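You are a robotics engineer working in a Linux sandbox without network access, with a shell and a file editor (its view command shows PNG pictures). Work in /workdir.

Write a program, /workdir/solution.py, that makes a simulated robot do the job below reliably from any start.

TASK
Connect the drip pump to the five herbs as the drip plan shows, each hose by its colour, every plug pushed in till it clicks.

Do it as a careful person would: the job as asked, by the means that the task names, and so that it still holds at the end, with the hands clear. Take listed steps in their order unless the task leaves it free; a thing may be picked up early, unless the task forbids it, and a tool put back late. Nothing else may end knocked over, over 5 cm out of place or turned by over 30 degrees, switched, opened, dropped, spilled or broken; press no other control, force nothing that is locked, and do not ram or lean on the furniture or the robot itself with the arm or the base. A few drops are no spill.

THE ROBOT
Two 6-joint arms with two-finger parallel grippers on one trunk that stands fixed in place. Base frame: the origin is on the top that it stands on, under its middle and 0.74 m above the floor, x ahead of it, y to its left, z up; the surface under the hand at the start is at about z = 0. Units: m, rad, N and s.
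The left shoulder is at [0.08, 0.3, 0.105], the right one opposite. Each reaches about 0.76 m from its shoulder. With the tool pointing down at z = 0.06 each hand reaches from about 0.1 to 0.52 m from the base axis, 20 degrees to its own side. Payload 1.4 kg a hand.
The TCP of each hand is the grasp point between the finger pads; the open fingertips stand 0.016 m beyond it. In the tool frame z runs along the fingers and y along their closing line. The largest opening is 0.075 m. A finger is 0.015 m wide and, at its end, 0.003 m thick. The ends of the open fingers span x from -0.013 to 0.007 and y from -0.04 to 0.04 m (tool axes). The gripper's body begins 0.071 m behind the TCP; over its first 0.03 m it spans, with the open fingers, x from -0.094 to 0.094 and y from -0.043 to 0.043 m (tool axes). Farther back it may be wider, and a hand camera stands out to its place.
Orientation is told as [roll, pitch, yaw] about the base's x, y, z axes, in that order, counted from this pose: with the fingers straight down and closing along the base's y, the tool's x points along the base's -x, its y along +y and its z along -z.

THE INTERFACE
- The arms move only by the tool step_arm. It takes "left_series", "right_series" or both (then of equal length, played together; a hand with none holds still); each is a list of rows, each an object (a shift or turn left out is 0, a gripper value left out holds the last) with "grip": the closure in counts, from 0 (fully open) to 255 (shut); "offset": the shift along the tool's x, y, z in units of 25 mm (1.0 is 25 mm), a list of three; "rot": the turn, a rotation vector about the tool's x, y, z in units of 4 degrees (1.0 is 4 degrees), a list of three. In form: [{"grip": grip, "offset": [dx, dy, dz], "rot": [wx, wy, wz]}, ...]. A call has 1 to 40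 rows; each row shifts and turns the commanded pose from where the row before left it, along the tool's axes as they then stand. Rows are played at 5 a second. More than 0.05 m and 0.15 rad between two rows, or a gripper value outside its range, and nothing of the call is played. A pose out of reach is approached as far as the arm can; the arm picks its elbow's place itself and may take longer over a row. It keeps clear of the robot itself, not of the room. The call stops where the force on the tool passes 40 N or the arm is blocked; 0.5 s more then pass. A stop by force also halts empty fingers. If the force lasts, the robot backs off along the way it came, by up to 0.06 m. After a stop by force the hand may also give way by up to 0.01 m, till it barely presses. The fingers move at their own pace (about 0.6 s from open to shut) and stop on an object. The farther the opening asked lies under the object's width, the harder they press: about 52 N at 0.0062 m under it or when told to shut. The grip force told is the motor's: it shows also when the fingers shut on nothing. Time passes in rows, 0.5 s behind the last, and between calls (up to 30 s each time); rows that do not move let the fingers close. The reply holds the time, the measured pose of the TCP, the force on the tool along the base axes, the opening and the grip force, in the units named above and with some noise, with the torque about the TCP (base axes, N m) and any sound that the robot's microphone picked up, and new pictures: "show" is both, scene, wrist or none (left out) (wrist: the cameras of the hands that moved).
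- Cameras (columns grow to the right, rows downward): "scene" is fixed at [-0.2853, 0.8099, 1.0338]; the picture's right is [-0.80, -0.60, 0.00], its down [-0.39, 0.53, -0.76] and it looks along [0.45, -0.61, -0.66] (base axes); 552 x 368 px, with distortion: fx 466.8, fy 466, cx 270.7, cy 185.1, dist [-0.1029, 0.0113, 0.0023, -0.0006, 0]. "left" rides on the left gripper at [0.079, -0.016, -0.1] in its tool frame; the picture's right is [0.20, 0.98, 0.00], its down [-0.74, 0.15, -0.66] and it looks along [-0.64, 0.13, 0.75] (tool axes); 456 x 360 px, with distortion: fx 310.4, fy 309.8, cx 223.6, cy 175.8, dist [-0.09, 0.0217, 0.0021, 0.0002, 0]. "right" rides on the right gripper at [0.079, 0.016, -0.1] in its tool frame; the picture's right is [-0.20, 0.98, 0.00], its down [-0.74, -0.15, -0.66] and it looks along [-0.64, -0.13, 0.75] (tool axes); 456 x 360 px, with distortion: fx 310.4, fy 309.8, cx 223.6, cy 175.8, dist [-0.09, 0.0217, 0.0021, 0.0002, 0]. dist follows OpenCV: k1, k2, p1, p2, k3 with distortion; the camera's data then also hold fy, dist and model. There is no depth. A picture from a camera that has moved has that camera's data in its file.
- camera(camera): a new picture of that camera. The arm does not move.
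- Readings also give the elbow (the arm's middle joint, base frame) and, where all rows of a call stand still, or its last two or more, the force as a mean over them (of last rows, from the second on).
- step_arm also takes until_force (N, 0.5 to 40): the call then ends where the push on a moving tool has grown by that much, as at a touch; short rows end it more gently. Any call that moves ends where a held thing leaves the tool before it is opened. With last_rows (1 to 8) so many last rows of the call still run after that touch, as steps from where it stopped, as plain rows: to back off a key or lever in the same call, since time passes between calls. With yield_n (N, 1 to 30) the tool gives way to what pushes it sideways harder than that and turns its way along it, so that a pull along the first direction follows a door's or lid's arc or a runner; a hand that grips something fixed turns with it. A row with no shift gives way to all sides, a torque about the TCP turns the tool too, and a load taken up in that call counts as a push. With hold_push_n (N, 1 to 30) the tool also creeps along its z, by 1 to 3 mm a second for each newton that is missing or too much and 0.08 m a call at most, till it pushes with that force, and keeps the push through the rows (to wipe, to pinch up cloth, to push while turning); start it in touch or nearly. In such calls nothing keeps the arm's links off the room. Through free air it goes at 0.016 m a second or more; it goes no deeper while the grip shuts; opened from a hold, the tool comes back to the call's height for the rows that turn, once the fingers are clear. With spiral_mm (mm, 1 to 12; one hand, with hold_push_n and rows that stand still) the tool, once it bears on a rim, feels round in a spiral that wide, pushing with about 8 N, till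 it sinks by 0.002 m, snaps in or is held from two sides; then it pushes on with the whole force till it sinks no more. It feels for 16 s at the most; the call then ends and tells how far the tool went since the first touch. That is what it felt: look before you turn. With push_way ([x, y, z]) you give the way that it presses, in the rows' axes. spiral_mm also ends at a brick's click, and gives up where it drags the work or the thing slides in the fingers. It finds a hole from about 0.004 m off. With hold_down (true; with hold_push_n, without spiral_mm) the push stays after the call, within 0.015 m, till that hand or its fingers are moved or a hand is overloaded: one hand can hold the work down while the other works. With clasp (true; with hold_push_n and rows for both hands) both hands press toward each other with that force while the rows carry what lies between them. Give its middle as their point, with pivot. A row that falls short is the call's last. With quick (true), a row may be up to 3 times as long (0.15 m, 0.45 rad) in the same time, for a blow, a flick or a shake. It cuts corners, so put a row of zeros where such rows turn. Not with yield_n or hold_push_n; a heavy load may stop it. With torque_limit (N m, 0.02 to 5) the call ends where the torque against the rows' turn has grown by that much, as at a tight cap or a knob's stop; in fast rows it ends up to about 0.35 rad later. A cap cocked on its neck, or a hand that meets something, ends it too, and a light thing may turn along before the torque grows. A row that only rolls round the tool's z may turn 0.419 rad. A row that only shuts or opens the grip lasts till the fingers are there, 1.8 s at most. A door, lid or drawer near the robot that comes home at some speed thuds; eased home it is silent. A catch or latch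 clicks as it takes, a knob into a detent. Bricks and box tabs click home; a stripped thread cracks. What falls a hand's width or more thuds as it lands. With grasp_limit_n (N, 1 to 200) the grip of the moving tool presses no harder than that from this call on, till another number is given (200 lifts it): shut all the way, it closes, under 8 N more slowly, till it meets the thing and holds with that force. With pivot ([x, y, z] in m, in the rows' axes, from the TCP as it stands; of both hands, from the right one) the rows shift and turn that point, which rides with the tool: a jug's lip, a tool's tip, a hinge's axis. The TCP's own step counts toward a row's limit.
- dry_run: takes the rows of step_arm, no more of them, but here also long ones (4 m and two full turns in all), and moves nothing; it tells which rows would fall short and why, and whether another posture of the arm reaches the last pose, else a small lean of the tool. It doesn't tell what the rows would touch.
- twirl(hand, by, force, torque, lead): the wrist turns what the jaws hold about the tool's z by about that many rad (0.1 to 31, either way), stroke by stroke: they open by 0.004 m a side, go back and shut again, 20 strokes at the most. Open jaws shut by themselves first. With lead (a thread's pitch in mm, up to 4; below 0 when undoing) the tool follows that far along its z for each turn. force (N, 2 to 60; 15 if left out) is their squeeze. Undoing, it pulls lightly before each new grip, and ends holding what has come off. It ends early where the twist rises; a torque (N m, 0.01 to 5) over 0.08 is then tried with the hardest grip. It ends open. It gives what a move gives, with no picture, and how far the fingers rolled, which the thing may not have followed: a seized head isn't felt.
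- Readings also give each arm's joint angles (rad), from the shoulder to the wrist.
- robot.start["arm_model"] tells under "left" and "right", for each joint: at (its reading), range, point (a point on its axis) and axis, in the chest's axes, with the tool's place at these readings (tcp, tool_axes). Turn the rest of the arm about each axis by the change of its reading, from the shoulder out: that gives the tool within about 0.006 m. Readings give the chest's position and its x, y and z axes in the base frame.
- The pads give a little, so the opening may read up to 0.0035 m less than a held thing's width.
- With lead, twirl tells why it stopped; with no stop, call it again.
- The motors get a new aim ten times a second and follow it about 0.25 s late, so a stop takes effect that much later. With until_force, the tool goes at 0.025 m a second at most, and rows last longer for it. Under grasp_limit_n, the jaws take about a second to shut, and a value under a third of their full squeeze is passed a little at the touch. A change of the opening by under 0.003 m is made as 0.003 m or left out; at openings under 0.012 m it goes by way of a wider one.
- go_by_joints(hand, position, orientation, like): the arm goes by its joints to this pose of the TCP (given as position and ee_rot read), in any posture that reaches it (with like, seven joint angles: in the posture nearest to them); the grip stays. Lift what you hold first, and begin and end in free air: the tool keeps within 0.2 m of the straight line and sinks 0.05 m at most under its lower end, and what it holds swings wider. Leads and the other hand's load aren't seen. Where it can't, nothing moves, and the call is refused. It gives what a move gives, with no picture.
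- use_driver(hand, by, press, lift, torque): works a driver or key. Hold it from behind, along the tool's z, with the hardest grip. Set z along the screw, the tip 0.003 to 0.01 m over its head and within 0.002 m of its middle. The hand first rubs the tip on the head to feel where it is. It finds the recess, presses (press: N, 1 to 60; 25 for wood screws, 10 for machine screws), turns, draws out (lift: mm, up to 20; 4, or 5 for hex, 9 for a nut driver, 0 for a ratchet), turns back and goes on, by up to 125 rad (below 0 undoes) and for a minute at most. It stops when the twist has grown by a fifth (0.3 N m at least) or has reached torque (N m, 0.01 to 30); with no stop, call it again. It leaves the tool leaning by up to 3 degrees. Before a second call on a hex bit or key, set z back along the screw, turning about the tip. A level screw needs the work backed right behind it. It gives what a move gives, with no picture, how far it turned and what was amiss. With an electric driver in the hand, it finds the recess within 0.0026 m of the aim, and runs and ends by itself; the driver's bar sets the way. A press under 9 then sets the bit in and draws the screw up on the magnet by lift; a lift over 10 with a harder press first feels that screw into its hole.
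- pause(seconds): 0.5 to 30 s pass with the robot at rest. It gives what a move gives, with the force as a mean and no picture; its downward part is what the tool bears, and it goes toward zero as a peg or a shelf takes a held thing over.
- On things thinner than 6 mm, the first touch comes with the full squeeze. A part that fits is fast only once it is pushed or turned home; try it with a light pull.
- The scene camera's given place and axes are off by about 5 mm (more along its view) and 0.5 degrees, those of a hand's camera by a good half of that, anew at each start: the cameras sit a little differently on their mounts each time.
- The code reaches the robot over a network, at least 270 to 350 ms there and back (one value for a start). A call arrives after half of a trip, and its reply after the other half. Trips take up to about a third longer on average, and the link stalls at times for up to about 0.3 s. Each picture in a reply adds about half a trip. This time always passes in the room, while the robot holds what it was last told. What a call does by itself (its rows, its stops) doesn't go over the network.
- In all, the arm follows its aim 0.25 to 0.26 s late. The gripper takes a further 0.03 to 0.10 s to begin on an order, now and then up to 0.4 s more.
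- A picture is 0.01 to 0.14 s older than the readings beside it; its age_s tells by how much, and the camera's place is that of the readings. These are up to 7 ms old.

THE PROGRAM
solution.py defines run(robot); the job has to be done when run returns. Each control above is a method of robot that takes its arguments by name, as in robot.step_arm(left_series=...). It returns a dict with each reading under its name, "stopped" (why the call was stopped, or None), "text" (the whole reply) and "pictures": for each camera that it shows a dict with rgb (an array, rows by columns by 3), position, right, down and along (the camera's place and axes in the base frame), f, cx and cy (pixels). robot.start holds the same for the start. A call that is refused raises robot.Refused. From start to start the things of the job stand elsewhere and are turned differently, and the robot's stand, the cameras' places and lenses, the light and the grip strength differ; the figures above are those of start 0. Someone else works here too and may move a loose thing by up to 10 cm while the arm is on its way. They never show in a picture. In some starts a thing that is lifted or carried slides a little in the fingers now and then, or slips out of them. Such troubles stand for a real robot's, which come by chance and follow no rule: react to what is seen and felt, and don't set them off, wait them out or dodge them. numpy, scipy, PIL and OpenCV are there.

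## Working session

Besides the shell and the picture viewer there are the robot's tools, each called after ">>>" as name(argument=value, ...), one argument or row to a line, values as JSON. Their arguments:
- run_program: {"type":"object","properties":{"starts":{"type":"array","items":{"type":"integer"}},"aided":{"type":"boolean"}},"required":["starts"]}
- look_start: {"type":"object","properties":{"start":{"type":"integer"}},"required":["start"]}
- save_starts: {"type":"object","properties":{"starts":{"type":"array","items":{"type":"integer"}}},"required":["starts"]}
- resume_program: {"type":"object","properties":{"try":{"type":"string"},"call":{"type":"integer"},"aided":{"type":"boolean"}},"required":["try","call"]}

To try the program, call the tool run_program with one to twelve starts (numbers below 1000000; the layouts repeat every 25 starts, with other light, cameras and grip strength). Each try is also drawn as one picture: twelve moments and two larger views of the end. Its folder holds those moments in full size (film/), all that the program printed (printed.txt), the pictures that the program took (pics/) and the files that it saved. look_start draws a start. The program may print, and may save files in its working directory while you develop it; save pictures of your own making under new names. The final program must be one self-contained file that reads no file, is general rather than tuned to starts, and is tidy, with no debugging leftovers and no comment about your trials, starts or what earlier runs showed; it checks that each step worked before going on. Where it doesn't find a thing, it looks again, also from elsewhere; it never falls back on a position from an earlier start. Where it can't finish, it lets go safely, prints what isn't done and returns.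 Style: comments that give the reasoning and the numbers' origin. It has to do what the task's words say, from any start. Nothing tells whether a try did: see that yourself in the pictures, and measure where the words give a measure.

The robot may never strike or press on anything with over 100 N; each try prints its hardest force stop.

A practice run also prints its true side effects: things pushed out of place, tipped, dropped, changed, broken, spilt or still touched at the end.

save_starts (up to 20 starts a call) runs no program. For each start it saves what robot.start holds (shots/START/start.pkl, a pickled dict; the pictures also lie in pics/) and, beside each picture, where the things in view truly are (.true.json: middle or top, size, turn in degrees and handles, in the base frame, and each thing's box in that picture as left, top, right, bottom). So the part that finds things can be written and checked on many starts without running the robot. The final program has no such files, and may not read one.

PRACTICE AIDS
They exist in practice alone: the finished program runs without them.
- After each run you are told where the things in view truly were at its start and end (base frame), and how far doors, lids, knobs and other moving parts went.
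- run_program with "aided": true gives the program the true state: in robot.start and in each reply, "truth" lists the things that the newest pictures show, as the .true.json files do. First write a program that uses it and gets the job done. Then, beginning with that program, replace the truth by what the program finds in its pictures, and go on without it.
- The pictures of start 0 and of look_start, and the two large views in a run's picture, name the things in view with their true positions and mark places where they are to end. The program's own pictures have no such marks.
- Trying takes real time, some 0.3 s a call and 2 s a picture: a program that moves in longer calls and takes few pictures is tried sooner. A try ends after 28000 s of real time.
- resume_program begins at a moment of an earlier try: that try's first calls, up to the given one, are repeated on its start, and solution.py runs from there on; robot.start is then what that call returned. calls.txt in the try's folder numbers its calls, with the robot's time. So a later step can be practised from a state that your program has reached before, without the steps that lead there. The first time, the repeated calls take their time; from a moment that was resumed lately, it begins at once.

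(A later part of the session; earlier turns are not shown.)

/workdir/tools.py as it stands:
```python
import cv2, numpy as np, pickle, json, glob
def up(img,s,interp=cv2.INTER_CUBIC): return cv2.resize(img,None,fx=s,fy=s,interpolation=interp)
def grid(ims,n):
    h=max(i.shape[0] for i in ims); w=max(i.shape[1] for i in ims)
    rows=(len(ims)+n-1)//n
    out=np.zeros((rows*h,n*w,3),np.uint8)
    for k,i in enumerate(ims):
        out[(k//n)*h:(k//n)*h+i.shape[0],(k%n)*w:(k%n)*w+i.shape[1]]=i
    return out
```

```bash
cd /workdir && cat src/30_vision.py src/35_plan.py
```

```text
# ---------------------------------------------------------------------------- pictures

class View:
    """A picture with its camera's true pose."""

    def __init__(self, picture, arm=None):
        self.rgb = picture["rgb"]
        self.height, self.width = self.rgb.shape[:2]
        self.matrix = np.array([[picture["f"], 0, picture["cx"]], [0, picture["fy"], picture["cy"]],
                                [0, 0, 1.0]])
        self.focal = picture["f"]
        self.distortion = np.array(picture["dist"], float)
        axes = Rotation.from_matrix(np.array([picture[k] for k in ("right", "down", "along")]).T)
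        self.read = (np.array(picture["position"], float), axes.as_matrix())
        self.place, self.axes = self.read
        self.arm = arm
        self._shades = self._slopes = None
        if arm:
            self.q, self.load, self.opening = arm.q, arm.wrist_load(arm.q), arm.opening
            self.plain_tool = arm.chain(arm.q)[:2]
            self.calibrate(arm.calibration)

    def calibrate(self, calibration):
        """Work out where the hand and its camera truly were."""
        place, axes, _, _ = self.arm.chain(self.q + self.arm.joint_error(self.load, calibration))
        place = place + calibration[6:9]
        change = axes @ self.plain_tool[1].T
        self.tool = (place, axes)
        self.place = place + change @ (self.read[0] - self.plain_tool[0]) + axes @ calibration[9:12]
        self.axes = turn(axes @ calibration[12:15]) @ change @ self.read[1]

    def project(self, points):
        local = (np.atleast_2d(points) - self.place) @ self.axes
        x, y = (local[:, :2] / np.maximum(local[:, 2:], 1e-4)).T
        k1, k2, p1, p2, k3 = self.distortion
        r2 = np.minimum(x * x + y * y, 1.5)     # the lens model only holds within the picture
        radial = 1 + k1 * r2 + k2 * r2 ** 2 + k3 * r2 ** 3
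        x, y = np.clip(x, -5, 5), np.clip(y, -5, 5)
        bent = np.c_[x * radial + 2 * p1 * x * y + p2 * (r2 + 2 * x * x),
                     y * radial + 2 * p2 * x * y + p1 * (r2 + 2 * y * y)]
        return bent * np.diag(self.matrix)[:2] + self.matrix[:2, 2]

    def rays(self, pixels):
        flat = cv2.undistortPoints(np.asarray(pixels, float).reshape(-1, 1, 2), self.matrix,
                                   self.distortion).reshape(-1, 2)
        rays = np.c_[flat, np.ones(len(flat))] @ self.axes.T
        return rays / np.linalg.norm(rays, axis=1, keepdims=True)

    def hit(self, pixels, point, normal=UP):
        """Where the pixels' rays meet a plane; far away for rays that don't."""
        rays = self.rays(pixels)
        length = (point - self.place) @ normal / (rays @ normal + 1e-12)
        return self.place + rays * np.where(length > 0, length, 100.0)[:, None]

    def margin(self, pixels):
        """How far pixels lie inside the picture."""
        return np.minimum(pixels, [self.width - 1, self.height - 1] - pixels).min(axis=-1)

    def table_colour(self):
        """The colour of the bare table between the robot and the racks, if enough of it shows."""
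        rows, columns = np.mgrid[2:self.height:4, 2:self.width:4].reshape(2, -1)
        points = self.hit(np.c_[columns, rows], np.zeros(3))
        on_table = (points[:, 0] > 0.1) & (points[:, 0] < 0.38) & (np.abs(points[:, 1]) < 0.5)
        colours = cv2.blur(self.rgb, (3, 3))[rows, columns][on_table] + 4.0
        colours = colours[(colours.min(axis=1) > 65) & (colours.max(axis=1) < 1.5 * colours.min(axis=1))]
        return np.median(colours, axis=0) if len(colours) > 150 else None

    @property
    def shades(self):
        """For each hose colour, and for "dark", a map from 0 to 1 of how much a pixel is of it."""
        if self._shades is None:
            neutral = self.arm.table_colour if self.arm else self.table_colour()
            pixels = (cv2.GaussianBlur(self.rgb.astype(np.float32), (0, 0), 0.6) + 4) \
                / neutral.astype(np.float32)
            a, b = np.log(pixels[..., 0] / pixels[..., 1]), np.log(pixels[..., 2] / pixels[..., 1])
            value, saturation = pixels.max(axis=2), np.hypot(a, b)
            shades = {"dark": np.clip((0.6 - value) / 0.25, 0, 1)}
            for colour, (ca, cb) in CHROMA.items():
                # A pixel on an edge lies on the line from grey to the colour; wood and pots lie off it.
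                size = np.hypot(ca, cb)
                share, off = (a * ca + b * cb) / size ** 2, np.abs(a * cb - b * ca) / size
                shades[colour] = (np.clip((share - 0.2) / 0.5, 0, 1)
                                  * np.clip((0.17 + 0.12 * share - off) / 0.08, 0, 1)
                                  * np.clip((value - 0.15) / 0.1, 0, 1))
            # White is told from the table by being 1.5 times as bright as the table around it.
            grey = pixels.mean(axis=2)
            table = np.where((saturation < 0.15) & (grey > 0.55), grey, 1.0)[::4, ::4]
            table = cv2.medianBlur(np.clip(table * 100, 0, 255).astype(np.uint8), 27) / 100
            table = cv2.resize(table, (self.width, self.height))
            shades["white"] = (np.clip((grey / table - 1.05) / 0.25, 0, 1)
                               * np.clip((0.25 - saturation) / 0.1, 0, 1))
            self._shades = shades
        return self._shades

    def slopes(self, points, tangents):
        """At points of an outline, for each pose tried: how steeply each colour's logarithm changes
        per pixel across the outline (toward its right in the picture) and along it."""
        if self._slopes is None:
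            image = cv2.GaussianBlur(np.log(self.rgb.astype(np.float32) + 25), (0, 0), 0.9)
            self._slopes = [cv2.Sobel(image, cv2.CV_32F, *order, scale=1 / 8) for order in ((1, 0), (0, 1))]
        pixels = self.project(points.reshape(-1, 3)).reshape(points.shape[:2] + (2,))
        # The outline's direction hardly differs between the poses tried, so one set serves all.
        way = self.project(points[0] + 0.0005 * tangents) - pixels[0]
        way /= np.linalg.norm(way, axis=1, keepdims=True) + 1e-9
        right, down = (cv2.remap(slope, pixels.astype(np.float32), None, cv2.INTER_LINEAR)
                       for slope in self._slopes)
        return down * way[:, :1] - right * way[:, 1:], right * way[:, :1] + down * way[:, 1:]


def best_of(score, size, count=1500):
    """The vector that scores best under a unit normal prior cut off at 3, and its score. Edges give
    many narrow peaks, so this draws samples and narrows down on the best (cross-entropy search)."""
    random = np.random.default_rng(0)
    mean, covariance = np.zeros(size), np.eye(size)
    samples = np.zeros((0, size))
    for draw in (4 * count, count, count, count, count, count // 2, count // 2, count // 2):
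        samples = np.vstack([samples, np.clip(random.multivariate_normal(mean, covariance, draw), -3, 3)])
        scores = score(samples)
        order = np.argsort(0.004 * np.square(samples).sum(axis=1) - scores)[:max(draw // 60, 20)]
        samples = samples[order]
        mean, covariance = samples[:10].mean(axis=0), 1.5 * np.cov(samples.T) + 1e-5 * np.eye(size)
    return samples[0], scores[order[0]]


def find_fingertips(view):
    """Pixels of the open fingers' two tips, where they stand out against a bright ground."""
    value = cv2.GaussianBlur(view.rgb.max(axis=2).astype(np.float32), (0, 0), 0.6)
    tips = []
    for column, row in view.project(view.tool[0] + FINGERTIPS @ view.tool[1].T).round().astype(int):
        patch = cv2.resize(value[row - 16:row + 24, column - 24:column + 24], None, fx=4, fy=4)
        dark, bright = np.percentile(patch, [5, 75])
        _, labels = cv2.connectedComponents((patch < (dark + bright) / 2).astype(np.uint8))
        finger = np.bincount(labels[-1], minlength=2)[1:].argmax() + 1
        rows, columns = np.nonzero(labels == finger)
        if bright < 1.4 * dark or len(rows) < 400 or rows.min() == 0:
            return None
        end = rows < rows.min() + 12
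        tips.append((np.array([columns[end].mean(), rows[end].mean()]) + 0.5) / 4 - 0.5
                    + [column - 24, row - 16])
    return np.array(tips)


# What find_fingertips marks, in the tool frame: just inside each finger's rear corner.
FINGERTIPS = np.array([[0.006, -0.0388, 0.0152], [0.006, 0.0388, 0.0152]])


def find_rings(view):
    """Pixels of the sockets' middles: bright ellipses with a dark hole in the middle."""
    grey = cv2.GaussianBlur(view.rgb.astype(np.float32).mean(axis=2), (0, 0), 0.6)
    groups = []
    for level in (45, 55, 70, 85, 105, 130, 160):       # the rings are metal and vary in brightness
        contours, tree = cv2.findContours((grey > level).astype(np.uint8), cv2.RETR_CCOMP,
                                          cv2.CHAIN_APPROX_NONE)
        for contour, (_, _, hole, parent) in zip(contours, tree[0] if contours else []):
            if parent >= 0 or hole < 0 or not 15 <= len(contour) <= 200:
                continue
            middle, (short, long), _ = cv2.fitEllipse(contour)
            if (short > 0.4 * long
                    and abs(cv2.contourArea(contour) / (np.pi * short * long / 4) - 1) < 0.06
                    and np.linalg.norm(contours[hole].reshape(-1, 2).mean(axis=0) - middle) < 0.1 * long):
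                same = [g for g in groups if np.linalg.norm(np.subtract(g[0], middle)) < 3]
                if same:
                    same[0].append(middle)
                else:
                    groups.append([middle])
    return np.array([np.median(g, axis=0) for g in groups]).reshape(-1, 2)


class Plug:
    """A plug's colour, the middle of its barrel and the way that its pin points."""

    def __init__(self, colour, place, axis):
        self.colour, self.place, self.axis = colour, place, axis

    @property
    def yaw(self):
        return np.arctan2(self.axis[1], self.axis[0])

    @property
    def pitch(self):
        return np.arcsin(self.axis[2])


class PlugPatch:
    """The pixels around a plug in one view, to be compared with the plug's silhouette."""

    def __init__(self, view, colour, place):
        self.view, self.colour = view, colour
        self.pixel = np.linalg.norm(place - view.place) / view.focal       # its size at the plug
        column, row = view.project(place)[0].round().astype(int)
        reach = int(0.039 / self.pixel) + 2
        step = max(1, reach // 24)
        rows, columns = np.mgrid[row - reach:row + reach + 1:step,
                                 column - reach:column + reach + 1:step].reshape(2, -1)
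        inside = view.margin(np.c_[columns, rows]) >= 0
        rows, columns = rows[inside], columns[inside]
        self.rays = view.rays(np.c_[columns, rows]) if len(rows) else np.zeros((0, 3))
        seen = {name: shade[rows, columns] for name, shade in view.shades.items()}
        self.own, self.brass, self.dark = seen[colour], seen["yellow"], seen["dark"]
        # Fingers and other hoses may hide the plug, so their pixels tell little.
        hiding = [shade for name, shade in seen.items() if name not in (colour, "yellow")]
        self.weight = 1 - 0.8 * np.max(hiding, axis=0)

    def cover(self, place, axis, blur=0.5):
        """How much of each pixel the barrel, the pin, the collar and the hose's end take."""
        offset = self.view.place - place
        cosine = self.rays @ axis
        sine = np.sqrt(np.maximum(1 - cosine ** 2, 1e-6))
        across = np.abs(self.rays @ np.cross(offset, axis)) / sine
        along = (offset @ axis - cosine * (self.rays @ offset)) / sine

        def cylinder(start, end, radius, bevel):
            cap = np.sqrt(np.maximum((radius - bevel) ** 2 - across ** 2, 0)) * np.abs(cosine)
            side = across - radius + bevel
            ends = np.maximum((start + bevel) * sine - along, along - (end - bevel) * sine) - cap
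            outside = (np.hypot(np.maximum(side, 0), np.maximum(ends, 0))
                       + np.minimum(np.maximum(side, ends), 0) - bevel)
            return 1 / (1 + np.exp(np.clip(outside / (blur * self.pixel), -30, 30)))

        parts = [cylinder(BARREL_HALF, PIN_END, PIN_R, 0.002),
                 cylinder(-BARREL_HALF, BARREL_HALF, BARREL_R, 0.002),
                 cylinder(-COLLAR_END, -BARREL_HALF, COLLAR_R, 0.0005),
                 cylinder(-COLLAR_END - 0.006, -COLLAR_END, HOSE_R, 0.0005)]
        free = 1.0
        for i in range(4) if offset @ axis > 0 else range(3, -1, -1):     # nearer parts hide the rest
            parts[i], free = parts[i] * free, free * (1 - parts[i])
        return parts

    def misfit(self, place, axis, blur=0.5):
        pin, barrel, collar, hose = self.cover(place, axis, blur)
        if self.colour == "yellow":
            return np.r_[self.weight * (pin + barrel + hose - self.own), 0.7 * collar * (1 - self.dark)]
        return np.r_[self.weight * (barrel + hose - self.own), self.weight * (pin - self.brass),
                     0.7 * collar * (1 - self.dark)]

    def match(self, place, axis):
        """The shares of the barrel, the pin and the collar that have their colours."""
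        pin, barrel, collar, _ = self.cover(place, axis)
        return [part @ shade / max(part.sum(), 1.0)
                for part, shade in ((barrel, self.own), (pin, self.brass), (collar, self.dark))]


def find_plugs(view, colour, panel):
    """The plugs of one colour that lie on the table in this view."""
    # A barrel is where the colour is 16 mm wide; the hose is only 6 mm.
    width = cv2.distanceTransform((view.shades[colour] > 0.4).astype(np.uint8), cv2.DIST_L2, 5)
    smooth = cv2.GaussianBlur(width, (0, 0), 1.0)
    rows, columns = np.nonzero((smooth >= cv2.dilate(smooth, np.ones((5, 5)))) & (width > 1.5))
    if not len(rows):
        return []
    places = view.hit(np.c_[columns, rows], BARREL_R * UP)
    sizes = width[rows, columns] * ((places - view.place) @ view.axes[:, 2]) / view.focal / BARREL_R
    likely = ((sizes > 0.6) & (sizes < 1.6) & (panel.gap(places) > -0.015) & (places[:, 0] > -0.05)
              & (np.abs(places[:, 1]) < 0.7))
    plugs, tried = [], []
    for i in sorted(np.flatnonzero(likely), key=lambda i: -sizes[i]):
        if any(np.linalg.norm(places[i] - p) < 0.012 for p in tried):
            continue
        tried.append(places[i])
        patch = PlugPatch(view, colour, places[i])
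        yaw = min(np.radians(np.arange(0, 360, 20)),
                  key=lambda y: np.square(patch.misfit(places[i], heading(y), 1.0)).sum())
        fits = [least_squares(lambda v: patch.misfit(np.r_[v[:2], BARREL_R], heading(v[2])),
                              [*places[i][:2], y], x_scale=[0.002, 0.002, 0.1], max_nfev=12, ftol=1e-3)
                for y in (yaw, yaw + np.pi)]
        best = min(fits, key=lambda fit: fit.cost).x
        plug = Plug(colour, np.r_[best[:2], BARREL_R], heading(best[2]))
        plug.barrel, plug.pin, plug.collar = patch.match(plug.place, plug.axis)
        plug.view, plug.pixel = view, view.project(plug.place)[0]
        plug.whole = view.margin(view.project(
            plug.place + np.outer([PIN_END, -COLLAR_END], plug.axis))).min() > 0
        plug.range = np.linalg.norm(plug.place - view.place)
        if plug.barrel > 0.5 and max(plug.pin, plug.collar) > 0.2 \
                and all(np.linalg.norm(plug.place - p.place) > 0.015 for p in plugs):
            plugs.append(plug)
    return plugs


def find_hose(view, colour, panel):
    """Short straight stretches of one hose on the table, as if they were plugs."""
    rows, columns = np.nonzero(view.shades[colour] > 0.4)
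    if not len(rows):
        return []
    points = view.hit(np.c_[columns, rows], HOSE_R * UP)
    points = points[(panel.gap(points) > 0) & (np.linalg.norm(points - view.place, axis=1) < 0.45)]
    stretches = []
    for seed in points[::5]:
        if all(np.linalg.norm(seed - other.place) > 0.01 for other in stretches):
            near = points[np.linalg.norm(points - seed, axis=1) < 0.016]
            if len(near) > 30:
                spreads, directions = np.linalg.eigh(np.cov(near.T))
                if spreads[1] < 0.0028 ** 2 and spreads[2] > 0.008 ** 2:        # 6 by 32 mm
                    stretches.append(Plug(colour, near.mean(axis=0), directions[:, 2]))
    return stretches


def plug_outline(slope, held):
    """The edges that a plug shows from behind, where slope is the tangent of the angle between the
    line of sight and its axis. For each point: distance along the plug, radius, angle round it
    (0 faces the camera), whether it lies on the eight-sided barrel, and whether it runs lengthwise."""
    def arc(first, last, count):
        return np.radians(np.linspace(first, last, count))

    # The collar is a black cone.
    points = [(-BARREL_HALF, 0.0047, a, 0, 0) for a in arc(-105, 105, 17)]
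    points += [(-COLLAR_END, HOSE_R, a, 0, 0) for a in arc(-90, 90, 11)]
    if held:                            # the glossy barrel mirrors the fingers; only its rear is clear
        return np.array(points + [(-0.0122, BARREL_R, a, 1, 0) for a in arc(0, 348, 30)]).T
    # The barrel's ends are bevelled; a steep view has the bevel's inner edge as its outline.
    points += [(*((0.0138, 0.0064) if slope * np.cos(a) > 0.72 else (0.0115, BARREL_R)), a, 1, 0)
               for a in arc(-75, 75, 15)]
    points += [(*((-0.014, 0.0064) if slope * np.cos(a) < -0.89 else (-0.0122, BARREL_R)), a * side, 1, 0)
               for a in arc(100, 145 if slope < 0.6 else 125, 7) for side in (1, -1)]
    points += [(along, BARREL_R, a, 1, 1) for along in np.linspace(-0.009, 0.009, 6) for a in arc(-90, 90, 2)]
    if slope > 0.75:                    # the pin shows over the barrel
        points += [(PIN_END - 0.001, 0.0022, a, 0, 0) for a in arc(-70, 70, 9)]
        points += [(along, 0.0027, a, 0, 1) for along in (0.022, 0.0235) for a in arc(-90, 90, 2)]
    return np.array(points).T


def fit_plug(view, guess, spread, held=False):
    """A plug's pose from a close view from behind, by its edges, as the hand's shadow spoils its
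    colour. spread is how far it may be from the guess: along, across, up, in yaw and in pitch.
    The result's quality is 0.45 to 0.7 for a plug in clear view and under 0.3 for none."""
    frame = turn(guess.yaw * UP) @ turn([0, -guess.pitch, 0])
    sight = guess.place - view.place
    sideways = np.cross(sight, guess.axis)
    along, radius, angle, barrel, lengthwise = plug_outline(
        np.linalg.norm(sideways) / max(sight @ guess.axis, 1e-3), held)
    sideways /= np.linalg.norm(sideways)
    outward = np.outer(np.cos(angle), np.cross(sideways, guess.axis)) + np.outer(np.sin(angle), sideways)
    tangents = np.where(lengthwise[:, None], guess.axis, np.cross(guess.axis, outward))
    around = np.arctan2(outward @ frame[:, 2], outward @ frame[:, 1])

    def poses(samples):
        change = samples[:, :5] * spread
        return guess.place + change[:, :3] @ frame.T, heading(change[:, 3], change[:, 4]).T @ frame.T

    def score(samples):
        places, axes = poses(samples)
        # The sixth value rolls the barrel's eight flats.
        off_flat = (around + np.pi / 8 + 0.25 * samples[:, 5:]) % (np.pi / 4) - np.pi / 8
        eight = np.where(lengthwise, np.cos(np.pi / 8 - np.abs(off_flat)), np.cos(np.pi / 8) / np.cos(off_flat))
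        square = outward - (axes @ outward.T)[..., None] * axes[:, None]
        points = (places[:, None] + axes[:, None] * along[:, None]
                  + square * (radius * np.where(barrel, eight, 1))[..., None])
        across, parallel = (np.linalg.norm(slope, axis=2) for slope in view.slopes(points, tangents))
        edge = np.maximum(across - parallel, 0)
        return (edge / (edge + 0.08)).mean(axis=1)

    best, quality = best_of(score, 6)
    places, axes = poses(best[None])
    plug = Plug(guess.colour, places[0], axes[0])
    plug.quality = quality
    return plug


def fit_sockets(view, panel, sockets, spread):
    """How far these sockets lie from where they are expected, by their rings' outer (8.5 mm) and
    inner (3.5 mm) edges, and the share of those edges found. spread: inward, leftward, upward."""
    angle = np.radians(np.r_[np.arange(0, 360, 12), np.arange(0, 360, 30)])
    radius = np.r_[[0.0085] * 30, [0.0035] * 12]
    radial = np.outer(np.cos(angle), panel.left) + np.outer(np.sin(angle), UP)
    outline = (sockets[:, None] + radial * radius[:, None]).reshape(-1, 3)
    # Both edges are followed with the bright metal on the right.
    tangents = np.tile(np.cross(panel.inward, radial) * np.where(radius > 0.005, 1, -1)[:, None], (len(sockets), 1))
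    frame = np.array([panel.inward, panel.left, UP])

    def score(samples):
        points = outline + (samples * spread @ frame)[:, None]
        across, lengthwise = (s.mean(axis=2) for s in view.slopes(points, tangents))
        edge = np.maximum(across - np.abs(lengthwise), 0)
        return (edge / (edge + 0.08)).mean(axis=1) * len(sockets)

    best, quality = best_of(score, 3, count=400)
    return best * spread @ frame, quality


def read_plan(view, panel):
    """{colour: (outlet, pot)} as indices of SOCKETS, or None if the plan doesn't show clearly.

    The plan draws the pump as a dark bar with five outlets and, below it, the racks as two brown
    bars with three pots each, all in their real order. Each line starts and ends upright."""
    # Square-on picture of the board, 1 mm a pixel; its exact distance only changes the scale.
    left, height = np.meshgrid(np.arange(0.38, -0.38, -0.001), np.arange(0.46, 0.14, -0.001))
    points = ((panel.middle + 0.12 * panel.inward) * [1, 1, 0]
              + left[..., None] * panel.left + height[..., None] * UP)
    pixels = view.project(points.reshape(-1, 3)).reshape(*left.shape, 2).astype(np.float32)
    image = cv2.remap(view.rgb, pixels, None, cv2.INTER_LINEAR).astype(np.float32) + 4
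    shown = view.margin(pixels) >= 0
    middle = image[120:230, 260:500][shown[120:230, 260:500]]
    if len(middle) < 5000:
        return None
    image /= np.percentile(middle, 70, axis=0)          # the paper becomes 1, 1, 1
    chroma, value = np.log(image[..., ::2] / image[..., 1:2]), image.mean(axis=2)

    def bars(mask, width, lettering):
        """Boxes (left, top, width, height) of the level bars of about this width, from the left."""
        mask = cv2.morphologyEx((mask & shown).astype(np.uint8), cv2.MORPH_CLOSE, np.ones(lettering))
        mask = cv2.morphologyEx(mask, cv2.MORPH_OPEN, np.ones((15, 71)))
        return sorted(tuple(box[:4]) for box in cv2.connectedComponentsWithStats(mask)[2][1:]
                      if 0.9 < box[2] / width < 1.1 and box[3] < 60)

    pump = bars((value < 0.45) & (chroma[..., 0] < 0.1), 261, (1, 31))
    racks = bars((value < 0.55) & (chroma[..., 0] > 0.2), 127, (17, 17))
    if len(pump) != 1 or len(racks) != 2:
        return None

    def line_at(column, row):
        patch = np.s_[int(row) - 2:int(row) + 3, int(column) - 8:int(column) + 9]
        across, brightness = chroma[patch].mean(axis=0), value[patch].mean(axis=0)
        strongest = across[np.linalg.norm(across, axis=1).argmax()]
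        if np.linalg.norm(strongest) > 0.25:
            return max(CHROMA, key=lambda c: strongest @ CHROMA[c] / np.linalg.norm(CHROMA[c]))
        return "white" if brightness.min() < 0.88 * brightness.max() else None     # by its outline

    x, y, width, height = pump[0]
    tops = [line_at(x + (k + 0.5) * width / 5, y + height + 9) for k in range(5)]
    ends = [line_at(x + (k + 0.5) * width / 3, y - 10) for x, y, width, _ in racks for k in range(3)]
    print("plan", pump, racks, tops, ends)  #DBG
    if any(tops.count(colour) != 1 or ends.count(colour) != 1 for colour in COLOURS):
        return None
    return {colour: (tops.index(colour), len(OUTLETS) + ends.index(colour)) for colour in COLOURS}
```

```bash
cd /workdir && cat src/40_calib.py; cat dev/replay.py dev/pics.py dev/stats.sh; cat runs/023_start0/dbg.txt | cut -c1-200 | head -10
```

```text
# ---------------------------------------------------------------------------- calibration

class Adjustment:
    """Fits the arms' calibrations and the panel's place to the plugs and sockets seen in many
    views. The plugs fix the table's plane, the sockets' spacing fixes the scale, and the open
    fingertips tie each camera to its hand."""

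    def __init__(self, arms, views, panel):
        self.arms, self.views, self.panel = arms, views, panel
        self.rings = [find_rings(view) for view in views]
        self.tips = [find_fingertips(view) if view.opening > 0.07 else None for view in views]
        self.ring_marks = [(np.zeros(0, int), np.zeros((0, 2))) for _ in views]
        self.plug_marks = [[] for _ in views]
        self.plugs = []
        seen = [(i, plug) for i, view in enumerate(views) for colour in COLOURS
                for plug in find_plugs(view, colour, Panel(panel.middle[0] + 0.05, 0, 0))
                if plug.whole and plug.barrel > 0.7 and plug.range < 0.55]
        # Uncalibrated views agree within 0.12 m, and a hose's two ends lie far wider apart.
        for i, plug in sorted(seen, key=lambda item: item[1].range):
            same = [k for k, other in enumerate(self.plugs) if other.colour == plug.colour
                    and np.linalg.norm(other.place - plug.place) < 0.12]
            if not same:
                self.plugs.append(plug)
            self.plug_marks[i].append((same[0] if same else len(self.plugs) - 1, plug.pixel))

    def match_rings(self):
        """Place the row of sockets by vote, then name each ring seen."""
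        hits = [view.hit(rings, SOCKET_Z * UP) for view, rings in zip(self.views, self.rings) if len(rings)]
        if sum(map(len, hits)) < 12:
            raise Trouble("too few sockets were seen")
        x = np.median(np.vstack(hits)[:, 0])
        best = None
        for yaw in np.radians(np.arange(-12, 12.1, 1.5)):
            panel = Panel(x, 0, yaw)
            points = np.vstack([view.hit(rings, panel.middle, panel.inward)
                                for view, rings in zip(self.views, self.rings) if len(rings)])
            along = (points[np.abs(points[:, 2] - SOCKET_Z) < 0.02] - panel.middle) @ panel.left
            for shift in np.arange(-0.2, 0.2, 0.003):
                off = np.abs(along[:, None] - shift - SOCKETS).min(axis=1)
                votes = np.maximum(1 - off / 0.015, 0).sum()
                if best is None or votes > best[0]:
                    best = (votes, Panel(*(panel.middle + shift * panel.left)[:2], yaw))
        self.panel = best[1]
        self.name_rings(0.018)

    def name_rings(self, tolerance):
        sockets = self.panel.socket(slice(None))
        for i, (view, rings) in enumerate(zip(self.views, self.rings)):
            if len(rings):
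                points = view.hit(rings, self.panel.middle, self.panel.inward)
                off = np.linalg.norm(points[:, None] - sockets, axis=2)
                near = off.min(axis=1) < tolerance
                self.ring_marks[i] = (off.argmin(axis=1)[near], rings[near])

    def fit(self, *losses):
        """Returns the median error in pixels of each arm's views."""
        size = len(Arm.PRIOR)
        count = size * len(self.arms)
        prior = np.r_[np.tile(Arm.PRIOR, len(self.arms)), self.panel.middle[:2],
                      self.panel.yaw, np.ravel([[*plug.place[:2], BARREL_R] for plug in self.plugs])]
        # A plug may lie on another hose, so its height is only nearly known.
        spread = np.r_[np.tile(Arm.SPREAD, len(self.arms)), 0.1, 0.1, 0.1,
                       np.tile([0.2, 0.2, 0.0006], len(self.plugs))]
        values = prior.copy()
        values[:count] = np.concatenate([arm.calibration for arm in self.arms])
        posed = {}

        def errors(values):
            sockets = Panel(*values[count:count + 3]).socket(slice(None))
            plugs = values[count + 3:].reshape(-1, 3)
            result = []
            for view, marks, (names, rings), tips in zip(self.views, self.plug_marks, self.ring_marks,
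                                                         self.tips):
                calibration = values[size * self.arms.index(view.arm):][:size]
                if posed.get(view) != calibration.tobytes():
                    posed[view] = calibration.tobytes()
                    view.calibrate(calibration)
                points = [sockets[names]] + [plugs[k] for k, _ in marks]
                pixels = [rings] + [pixel for _, pixel in marks]
                if tips is not None:
                    points.append(view.tool[0] + FINGERTIPS @ view.tool[1].T)
                    pixels.append(tips)
                result.append((view.project(np.vstack(points)) - np.vstack(pixels)).ravel())
            return result

        # Marks are good to half a pixel; the robust loss drops a plug that was moved meanwhile.
        for loss in losses:
            values = least_squares(lambda v: np.r_[np.concatenate(errors(v)) / 0.5, (v - prior) / spread],
                                   values, x_scale=np.minimum(spread, 0.01), loss=loss, f_scale=2.5,
                                   max_nfev=15, ftol=1e-4).x
        for k, arm in enumerate(self.arms):
            arm.calibration = values[size * k:size * (k + 1)]
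        self.panel = Panel(*values[count:count + 3])
        for plug, place in zip(self.plugs, values[count + 3:].reshape(-1, 3)):
            plug.place = place
        left = errors(values)
        return [np.median(np.abs(np.concatenate([e for e, view in zip(left, self.views) if view.arm is arm])))
                for arm in self.arms]

    def run(self):
        self.fit("linear", "soft_l1", "cauchy")
        self.match_rings()
        self.fit("soft_l1", "cauchy")
        self.name_rings(0.005)
        return self.fit("cauchy")


import os
os.environ['OMP_NUM_THREADS']='1'
import glob, pickle, numpy as np, cv2
exec(''.join(open(f).read() for f in sorted(glob.glob('/workdir/src/[1-9]*.py'))))
print=builtins.print
from tools import up, grid
def load(run):
    start, log = pickle.load(open(f'/workdir/runs/{run}/log.pkl','rb'))
    return start, log
def view_of(start, r, name, cal=None, tab=None):
    arm = Arm(start, name); k = 0 if name=='left' else 1
    arm.note(r); arm.calibration = r['cals'][k] if cal is None else cal[k]
    arm.table_colour = r['tabs'][k] if tab is None else tab[k]
    return View(r['pictures'][name], arm)
def save(name, img): cv2.imwrite('/workdir/tmp/'+name+'.png', np.ascontiguousarray(img[...,::-1]))
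def draw_plug(v, im, p, s, origin, col=(255,0,255), held=False):
    si=p.place-v.place; sw=np.cross(si,p.axis)
    along, radius, angle, barrel, _ = plug_outline(np.linalg.norm(sw)/max(si@p.axis,1e-3),held); sw/=np.linalg.norm(sw)
    radius=radius*np.where(barrel,0.96,1)
    out=np.outer(np.cos(angle),np.cross(sw,p.axis))+np.outer(np.sin(angle),sw)
    for u in v.project(np.vstack([p.place+np.outer(along,p.axis)+out*radius[:,None],p.place+PIN_END*p.axis])):
        cv2.circle(im,tuple(np.round((u-origin+0.5)*s-0.5).astype(int)),1,col,-1)
def draw_ring(v, im, c, P, s, origin, col=(0,255,255)):
    a=np.radians(np.arange(0,360,20))
    for r in (0.0085,0.0035):
        for u in v.project(c+r*(np.outer(np.cos(a),P.left)+np.outer(np.sin(a),UP))):
            cv2.circle(im,tuple(np.round((u-origin+0.5)*s-0.5).astype(int)),1,col,-1)
def crop_at(v, pt, w=55, h=50, s=3.5):
    c=np.clip(v.project(pt)[0].astype(int),[w,h],[v.width-w,v.height-h])
    im=v.rgb[c[1]-h:c[1]+h,c[0]-w:c[0]+w]
    return up(np.clip(255*(im/v.arm.table_colour*0.55)**0.8,0,255).astype(np.uint8),s), c-[w,h]
def label(im,t):
    im=np.ascontiguousarray(im[::-1,::-1]); cv2.putText(im,t,(5,15),0,0.5,(255,255,0),1); return im
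np.set_printoptions(suppress=True,linewidth=200)
exec(open('/workdir/dev/replay.py').read())
import sys
run=sys.argv[1]; tags=sys.argv[2].split(','); n=int(sys.argv[3]) if len(sys.argv)>3 else 4
sel=eval('slice(%s)'%sys.argv[4]) if len(sys.argv)>4 else slice(None)
start,log=load(run)
ims=[]
for i,r in enumerate(log):
    for name,p in r['pictures'].items():
        if r['tag'] in tags and name!='scene':
            im=np.ascontiguousarray(p['rgb'][::-1,::-1])
            cv2.putText(im,f"{i} {r['tag']} {name[0]}",(5,15),0,0.5,(255,255,0),1); ims.append(im)
ims=ims[sel]
print(len(ims)); save('p',grid(ims,n))
#!/bin/sh
# usage: stats.sh RUN : troubles, spirals and pushes of a batch
cd /workdir/runs
cat $1_*/dbg.txt | grep -E "^(Trying|The |Letting|Not )" | sed -E 's/(red|green|blue|yellow|white) //; s/(left|right) //g; s/row [0-9]+//' | cut -c1-110 | sort | uniq -c | sort -rn
echo spirals; cat $1_*/dbg.txt | grep "^   spiral" | awk '{k=$2; if(index($0,"snap"))k=k" snap"; c[k]++} END{for(k in c)print k,c[k]}'
echo pushes; for f in $1_*/dbg.txt; do awk -v f=$f '/spiral/{ph="1:"} /regrasp/{ph="2:"} /^     F/{ if(index($0,"snap") && !d && $2!=2){printf "%s%s%s ",ph,$2,($3=="rock"?"r":""); d=1} } /spiral|regrasp/{d=0; if(index($0,"snap")){printf "S ";d=1}} END{print " " f}' $f; done
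lag [-0.  0. -0.  0. -0. -0.]
lag [ 0. -0. -0.  1.  2. -2.]
fit [0.26 0.28] [ 0.41781231 -0.00627293  0.05      ] -0.009452230715853577
plugs ['green [ 318. -269.    9.] yaw -88 pitch 0.0 q 0.00', 'white [ 195. -340.   13.] yaw -94 pitch 0.0 q 0.00', 'red [353. 188.   9.] yaw 84 pitch 0.0 q 0.00', 'yellow [194. 277.   9.] yaw 76 pitch
plan [(np.int32(272), np.int32(58), np.int32(263), np.int32(37))] [(np.int32(217), np.int32(199), np.int32(127), np.int32(26)), (np.int32(462), np.int32(195), np.int32(128), np.int32(27))] ['blue', 'y
socket 5 blue t 105
  found blue [381.  85.   8.] yaw 90 pitch 0.0 q 0.00 match 0.89 0.52 0.59 moved 1
  take right seat [-0.5  0.  15.9] tilt 25.0 skew 0.0 roll -12 -> blue [330. 100.   8.] yaw 40 pitch 0.0 q 0.00 t 109
   seen ['blue [382.  87.   8.] yaw 90 pitch 0.0 q 0.00']
   fit  blue [382.  87.   8.] yaw 89 pitch 0.1 q 0.56 ERR [ 2. -4. -0.] pitch 0.1
```

```bash
cd /workdir && grep -vE "^(     F|      settle|   (seen|expect|near|miss|ring|now))" runs/023_start0/dbg.txt | cut -c1-170 | tail -n +6; cat runs/023_start0/printed.txt
```

```text
socket 5 blue t 105
  found blue [381.  85.   8.] yaw 90 pitch 0.0 q 0.00 match 0.89 0.52 0.59 moved 1
  take right seat [-0.5  0.  15.9] tilt 25.0 skew 0.0 roll -12 -> blue [330. 100.   8.] yaw 40 pitch 0.0 q 0.00 t 109
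   fit  blue [382.  87.   8.] yaw 89 pitch 0.1 q 0.56 ERR [ 2. -4. -0.] pitch 0.1
  found blue [308. 124.   8.] yaw 81 pitch 0.0 q 0.00 match 0.90 0.56 0.57 moved 33
  take right seat [-1.4  0.  13.9] tilt 25.0 skew 0.0 roll 0 -> blue [330. 140.   8.] yaw 40 pitch 0.0 q 0.00 t 130
   fit  blue [312. 123.   9.] yaw 80 pitch -0.7 q 0.58 ERR [ 3. -3.  1.] pitch 0.3
  found blue [320. 150.   8.] yaw 71 pitch 0.0 q 0.00 match 0.90 0.43 0.52 moved 14
  take left seat [-0.1  0.  17.4] tilt 41.0 skew 0.0 roll 10 -> 5 t 156
   fit  blue [328. 145.   9.] yaw 70 pitch -2.8 q 0.55 ERR [11. -9.  0.] pitch -1.8
Trying again: the blue plug does not lie where it can be taken like this.
  found blue [321. 150.   8.] yaw 72 pitch 0.0 q 0.00 match 0.90 0.45 0.48 moved 1
  take left seat [-0.1  0.  17.4] tilt 41.0 skew 0.0 roll 10 -> 5 t 171
   fit  blue [328. 145.   9.] yaw 70 pitch -2.9 q 0.58 ERR [ 11. -10.   0.] pitch -1.9
   in hand seat [ 1.8  0.3 17. ] tilt 41.3 skew -0.3 roll 0 q 0.44 turned -2.8 q 0.45 ERR [ 5. -5.  0.] pitch -1.4
   spiral None tip [ 9.1 -1.2 -5. ] twist [ 1.7 11.8  0.9] F [-4.  0. -3.] 
   regrasp miss [-0.4  1.5  0.6]
socket 0 blue t 262
  found blue [357.  -7.   8.] yaw -64 pitch 0.0 q 0.00 match 0.89 0.43 0.31 moved 42
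  take left seat [-1.3  0.  16. ] tilt 41.0 skew 0.0 roll 0 -> 0 t 266
   fit  blue [359.  -8.   8.] yaw -61 pitch -3.9 q 0.60 ERR [ 3. -7. -1.] pitch -0.9
   in hand seat [ 1.5  1.5 16.8] tilt 41.6 skew -0.1 roll 0 q 0.51 turned -0.0 q 0.52 ERR [ 7. -5. -0.] pitch 0.5
   spiral stopped in row 3 (left hand): the force on the tool passed its limit at 40 N (the readings are from after the stop); the commanded pose is now the measured one 
socket 6 red t 313
  found red [339. 185.   8.] yaw 88 pitch 0.0 q 0.00 match 0.90 0.47 0.44 moved 15
  take right seat [-1.4  0.  13.9] tilt 25.0 skew 0.0 roll 0 -> red [330. 140.   8.] yaw 40 pitch 0.0 q 0.00 t 316
   fit  red [343. 188.  10.] yaw 83 pitch -5.5 q 0.26 ERR [ 7. -2.  2.] pitch -5.5
Trying again: the red plug is not where it was seen.
  found red [352. 190.   8.] yaw 90 pitch 0.0 q 0.00 match 0.90 0.60 0.73 moved 15
  take right seat [-1.3  0.  16. ] tilt 41.0 skew 0.0 roll 0 -> red [330. 240.   8.] yaw 40 pitch 0.0 q 0.00 t 330
   fit  red [352. 190.   9.] yaw 89 pitch 0.9 q 0.60 ERR [ 5. -0.  1.] pitch 0.9
  found red [331. 254.   8.] yaw 95 pitch 0.0 q 0.00 match 0.91 0.28 0.41 moved 14
  take right seat [-1.3  0.  16. ] tilt 41.0 skew 0.0 roll 0 -> red [330. 260.   8.] yaw 40 pitch 0.0 q 0.00 t 357
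   fit  red [329. 269.   9.] yaw 88 pitch -6.7 q 0.60 ERR [ 4. 13. -2.] pitch 3.3
Trying again: the red plug does not lie where it can be taken like this.
  found red [331. 253.   8.] yaw 95 pitch 0.0 q 0.00 match 0.91 0.47 0.45 moved 0
  take right seat [-1.3  0.  16. ] tilt 41.0 skew 0.0 roll 0 -> red [330. 260.   8.] yaw 40 pitch 0.0 q 0.00 t 379
   fit  red [331. 253.   8.] yaw 95 pitch -0.0 q 0.00 ERR [ 6. -3. -3.] pitch 10.0
Trying again: the red plug is not where it was seen.
  found red [331. 253.   8.] yaw 95 pitch 0.0 q 0.00 match 0.91 0.51 0.44 moved 0
  take right seat [-1.3  0.  16. ] tilt 41.0 skew 0.0 roll 0 -> red [330. 260.   8.] yaw 40 pitch 0.0 q 0.00 t 395
   fit  red [327. 259.  10.] yaw 97 pitch -6.3 q 0.19 ERR [ 1.  3. -1.] pitch 3.7
Trying again: the red plug is not where it was seen.
  found red [331. 253.   8.] yaw 95 pitch 0.0 q 0.00 match 0.91 0.44 0.44 moved 0
  tug left red [337. 202.   3.] yaw -97 pitch 0.0 q 0.00 seat [ 0.1  0.  17.1] tilt 15.0 skew 0.0 roll 12
   gap 0.0149 to None [190. 140.   8.] yaw -80 pitch 0.0 q 0.00
  found red [244. 259.   8.] yaw 115 pitch 0.0 q 0.00 match 0.90 0.57 0.72 moved 83
  take right seat [-1.3  0.  16. ] tilt 41.0 skew 0.0 roll 0 -> red [270. 300.   8.] yaw 60 pitch 0.0 q 0.00 t 438
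   tight route [np.float64(-0.008), np.float64(-0.061), np.float64(-0.008), np.float64(-0.008)]
   fit  red [241. 266.   8.] yaw 113 pitch -5.3 q 0.47 ERR [1. 4. 0.] pitch -5.3
   tight route [np.float64(-0.079), np.float64(-0.079), np.float64(-0.079), np.float64(-0.079)]
  found red [274. 303.   8.] yaw 107 pitch 0.0 q 0.00 match 0.90 0.41 0.62 moved 5
  take left seat [-1.4  0.  13.9] tilt 25.0 skew 0.0 roll 0 -> red [230. 360.   8.] yaw 80 pitch 0.0 q 0.00 t 475
   fit  red [280. 303.   7.] yaw 103 pitch -4.9 q 0.56 ERR [12. -3. -2.] pitch -0.9
socket 2 red t 494
  found red [363. -79.   8.] yaw -77 pitch 0.0 q 0.00 match 0.86 0.42 0.55 moved 44
  take left seat [-1.3  0.  16. ] tilt 41.0 skew 0.0 roll 0 -> 2 t 499
   fit  red [366. -78.   7.] yaw -76 pitch -1.0 q 0.62 ERR [ 1. -7. -1.] pitch -1.0
   in hand seat [ 1.   0.6 18.2] tilt 41.2 skew 0.0 roll 0 q 0.47 turned 2.0 q 0.48 ERR [ 1. -5. -0.] pitch -1.5
   spiral sank tip [13.   0.3 -0.9] twist [ 1.4  4.9 -1.4] F [0. 0. 1.] heard: snap
socket 9 green t 538
  found green [ 318. -260.    8.] yaw -100 pitch 0.0 q 0.00 match 0.87 0.68 0.32 moved 9
  take right seat [-0.4  0.  14. ] tilt 10.0 skew 0.0 roll 12 -> green [ 270. -260.    8.] yaw -40 pitch 0.0 q 0.00 t 546
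   fit  green [ 316. -259.    8.] yaw -101 pitch -2.3 q 0.48 ERR [-4. -6. -0.] pitch -2.3
  found green [ 232. -290.    8.] yaw -78 pitch 0.0 q 0.00 match 0.89 0.66 0.36 moved 21
  take right seat [-1.3  0.  16. ] tilt 41.0 skew 0.0 roll 0 -> 9 t 570
   fit  green [ 230. -292.    8.] yaw -78 pitch -0.4 q 0.55 ERR [-2. -8. -0.] pitch -0.4
Trying again: the right arm stopped: stopped in row 1 (right hand): the force on the tool passed its limit at 49 N (the readings are from after the stop); the commanded p
  found green [ 231. -293.    8.] yaw -81 pitch 0.0 q 0.00 match 0.88 0.68 0.41 moved 3
  take right seat [-0.1  0.  17.4] tilt 41.0 skew 0.0 roll -10 -> 9 t 592
   fit  green [ 245. -290.    7.] yaw -81 pitch -0.7 q 0.55 ERR [13. -3. -1.] pitch -0.7
   in hand seat [-0.7 -0.6 14.4] tilt 41.6 skew 0.1 roll 0 q 0.45 turned 0.3 q 0.45 ERR [ 3. -5. -1.] pitch -0.7
   spiral None tip [  3.2  -9.7 -18.2] twist [ 3.8 14.2  1.1] F [-5.  1. -1.] 
   in hand seat [-0.8 -1.2 14.7] tilt 41.5 skew 0.1 roll 0 q 0.46 turned 0.5 q 0.48 ERR [ 3. -6. -1.] pitch -1.5
   spiral None tip [  3.6  -1.9 -17. ] twist [-1.9 11.9  2.5] F [-3.  1. -1.] 
   in hand seat [-0.6 -0.2 14.4] tilt 41.9 skew 1.0 roll 0 q 0.46 turned -1.3 q 0.48 ERR [ 3. -5. -1.] pitch -1.3
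   spiral sank tip [12.8 -0.4 -3.1] twist [ 0.5  7.1 -0.1] F [-0. -0. -2.] 
socket 4 green t 698
  found green [293.  99.   8.] yaw 72 pitch 0.0 q 0.00 match 0.85 0.73 0.59 moved 29
  take right seat [-1.3  0.  16. ] tilt 41.0 skew 0.0 roll 0 -> 4 t 702
   fit  green [294. 102.   8.] yaw 72 pitch 0.6 q 0.48 ERR [ 4. -0. -0.] pitch 0.6
   in hand seat [ 2.  -1.2 17.2] tilt 41.7 skew 0.0 roll 0 q 0.47 turned -0.9 q 0.48 ERR [ 7. -7. -1.] pitch 0.2
   spiral sank tip [14.3 -0.6 -2.5] twist [-0.   5.1  1.7] F [-1. -0.  1.] 
socket 7 white t 745
  found white [227. 123.   8.] yaw 87 pitch 0.0 q 0.00 match 0.85 0.52 0.54 moved 5
  take right seat [-1.4  0.  13.9] tilt 25.0 skew 0.0 roll 0 -> white [210. 120.   8.] yaw 20 pitch 0.0 q 0.00 t 748
   fit  white [228. 126.   9.] yaw 85 pitch 0.7 q 0.67 ERR [ 3. -0.  1.] pitch 0.7
  found white [181. 163.   8.] yaw 74 pitch 0.0 q 0.00 match 0.84 0.40 0.53 moved 51
  take right seat [-1.4  0.  13.9] tilt 25.0 skew 0.0 roll 0 -> white [210. 160.   8.] yaw 20 pitch 0.0 q 0.00 t 771
   fit  white [179. 162.  10.] yaw 73 pitch -0.5 q 0.70 ERR [2. 0. 2.] pitch 0.5
  found white [199. 202.   8.] yaw -158 pitch 0.0 q 0.00 match 0.73 0.50 0.00 moved 43
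  take left seat [-0.4  0.  14. ] tilt 10.0 skew 0.0 roll -12 -> white [210. 200.   8.] yaw -80 pitch 0.0 q 0.00 t 793
   fit  white [202. 190.   8.] yaw -119 pitch -8.0 q 0.50 ERR [  5. -15.  -0.] pitch -8.0
   in hand seat [ 1.3 -0.3 17.2] tilt 41.7 skew -0.1 roll 0 q 0.40 turned -5.0 q 0.42 ERR [14. -7.  0.] pitch 7.6
   spiral sank tip [-2.2  7.3 -7.5] twist [ 2.5  5.6 -0. ] F [-4.  2. -1.] 
   in hand seat [ 0.8 -0.6 17.5] tilt 41.6 skew -0.2 roll 0 q 0.39 turned -4.6 q 0.40 ERR [14. -9. -1.] pitch 8.9
   spiral None tip [ -0.6   1.8 -15.2] twist [ 5.6 10.8 -1.5] F [ 1. -2.  1.] 
   in hand seat [ 0.9 -0.4 17.3] tilt 41.5 skew -0.2 roll 0 q 0.40 turned 0.1 q 0.40 ERR [13. -8. -0.] pitch 9.1
   spiral None tip [ 0.6  2.1 -3.5] twist [ 4.5  9.3 -1.6] F [ 1. -1.  2.] 
Trying again: the white plug does not find its hole.
  found white [313. 185.   8.] yaw 180 pitch 0.0 q 0.00 match 0.96 0.37 0.75 moved 18
  take left seat [-1.4  0.  13.9] tilt 25.0 skew -0.0 roll 0 rev -> white [250. -60.   8.] yaw 20 pitch 0.0 q 0.00 t 913
  found white [240. 126.   8.] yaw -73 pitch 0.0 q 0.00 match 0.76 0.53 0.14 moved 186
  take left seat [-1.3  0.  16. ] tilt 41.0 skew 0.0 roll 0 -> 7 t 948
   fit  white [241. 121.   9.] yaw -70 pitch 0.0 q 0.74 ERR [ 4. -5.  1.] pitch 0.0
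   in hand seat [ 0.1  0.8 16.2] tilt 41.5 skew -0.1 roll 0 q 0.50 turned -1.6 q 0.51 ERR [ 5. -7. -1.] pitch -0.1
   spiral sank tip [ 9.8  2.  -1.1] twist [ 2.5  6.2 -1. ] F [-2.  0. -0.] 
   regrasp miss [ 0.1  0.3 -0.9]
socket 3 white t 1027
  found white [ 158. -182.    8.] yaw -129 pitch 0.0 q 0.00 match 0.81 0.60 0.30 moved 66
  take left seat [-1.3  0.  16. ] tilt 41.0 skew 0.0 roll 0 -> 3 t 1034
   fit  white [ 152. -187.    9.] yaw -130 pitch 2.0 q 0.68 ERR [-6. -9.  1.] pitch 2.0
   in hand seat [ 1.1  1.8 19.7] tilt 40.8 skew -0.2 roll 0 q 0.57 turned 0.3 q 0.58 ERR [ 5. -5.  0.] pitch 0.2
   spiral sank tip [9.6 2.3 0.1] twist [ 1.5  6.  -2.3] F [ 0. -1. -0.] 
socket 8 yellow t 1094
  found yellow [  92. -184.    8.] yaw -102 pitch 0.0 q 0.00 match 0.94 0.70 0.34 moved 29
  take left seat [-1.4  0.  13.9] tilt 25.0 skew 0.0 roll 0 -> yellow [ 270. -200.    8.] yaw -40 pitch 0.0 q 0.00 t 1096
   fit  yellow [  89. -186.    9.] yaw -103 pitch 1.6 q 0.68 ERR [-4. -9.  2.] pitch 1.6
Trying again: the fingers did not close on the yellow plug alone.
Trying again: the yellow hose cannot be reached.
Trying again: the left arm stopped: stopped in row 6 (left hand): the force on the tool passed its limit at 48 N (the readings are from after the stop) (hand on the other
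The right arm's aim stays as it is: it found no way there; nothing moved
Trying again: the right arm stopped: stopped in row 5 (right hand): the force on the tool passed its limit at 46 N (the readings are from after the stop) (hand on the oth
  found yellow [  92. -186.    8.] yaw -103 pitch 0.0 q 0.00 match 0.91 0.58 0.28 moved 15
  take left seat [-1.4  0.  13.9] tilt 25.0 skew 0.0 roll 0 -> yellow [ 190. -180.    8.] yaw -20 pitch 0.0 q 0.00 t 1204
   fit  yellow [  92. -186.    8.] yaw -103 pitch -0.0 q 0.00 ERR [-1. -8. -0.] pitch -0.0
Trying again: the yellow plug is not where it was seen.
  found yellow [  92. -186.    8.] yaw -103 pitch 0.0 q 0.00 match 0.92 0.62 0.44 moved 0
  take left seat [-1.4  0.  13.9] tilt 25.0 skew 0.0 roll 0 -> yellow [ 190. -180.    8.] yaw -20 pitch 0.0 q 0.00 t 1221
   fit  yellow [  92. -186.    8.] yaw -103 pitch -0.0 q 0.00 ERR [-1. -8. -0.] pitch -0.0
Trying again: the yellow plug is not where it was seen.
  found yellow [  92. -186.    8.] yaw -103 pitch 0.0 q 0.00 match 0.92 0.59 0.45 moved 0
  take left seat [-1.4  0.  13.9] tilt 25.0 skew 0.0 roll 0 -> yellow [ 190. -200.    8.] yaw -20 pitch 0.0 q 0.00 t 1239
   fit  yellow [  92. -186.    8.] yaw -103 pitch -0.0 q 0.00 ERR [-1. -8. -0.] pitch -0.0
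Trying again: the yellow plug is not where it was seen.
  found yellow [  92. -186.    8.] yaw -103 pitch 0.0 q 0.00 match 0.93 0.64 0.50 moved 0
Trying again: the yellow hose cannot be reached.
socket 1 yellow t 1266
Trying again: the yellow hose cannot be reached.
Trying again: the yellow hose cannot be reached.
Trying again: the yellow hose cannot be reached.
Trying again: the yellow hose cannot be reached.
Trying again: the yellow hose cannot be reached.
Trying again: the yellow hose cannot be reached.
Trying again: the yellow hose cannot be reached.
Trying again: the yellow hose cannot be reached.
  check 9 green [ 399. -286.   50.] yaw -1 pitch -0.0 q 0.00 out 2.5 share 0.00 ERR [-3. -6. -0.] pitch -1.0
  check 4 green [401. -86.  50.] yaw -1 pitch -0.0 q 0.00 out 2.5 share 0.00 ERR [-2. -6. -0.] pitch -1.0
  check 4 green [401. -86.  50.] yaw -1 pitch -0.0 q 0.00 out 2.5 share 0.00 ERR [-2. -6. -0.] pitch -1.0
  check 3 white [401. -46.  50.] yaw -1 pitch -0.0 q 0.00 out 2.5 share 0.00 ERR [-2. -6. -0.] pitch 1.0
  check 3 white [401. -46.  50.] yaw -1 pitch -0.0 q 0.00 out 2.5 share 0.00 ERR [-2. -6. -0.] pitch 1.0
  check 2 red [401.  -6.  50.] yaw -1 pitch -0.0 q 0.00 out 2.5 share 0.00 ERR [-1. -5. -0.] pitch -0.0
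  check 2 red [401.  -6.  50.] yaw -1 pitch -0.0 q 0.00 out 2.5 share 0.00 ERR [-1. -5. -0.] pitch -0.0
  check 0 blue [402.  74.  50.] yaw -1 pitch -0.0 q 0.00 out 2.5 share 0.00 ERR [-1. -6.  1.] pitch -2.0
  check 0 blue [402.  74.  50.] yaw -1 pitch -0.0 q 0.00 out 2.5 share 0.00 ERR [-1. -6.  1.] pitch -2.0
  check 7 white [403. 174.  50.] yaw -1 pitch -0.0 q 0.00 out 2.5 share 0.00 ERR [ 1. -7. -0.] pitch -0.0
  check 5 blue [405. 374.  50.] yaw -1 pitch -0.0 q 0.00 out 2.5 share 0.00 ERR [  2. 294.   1.] pitch -2.0
clicked [] seated [] t 1467
```

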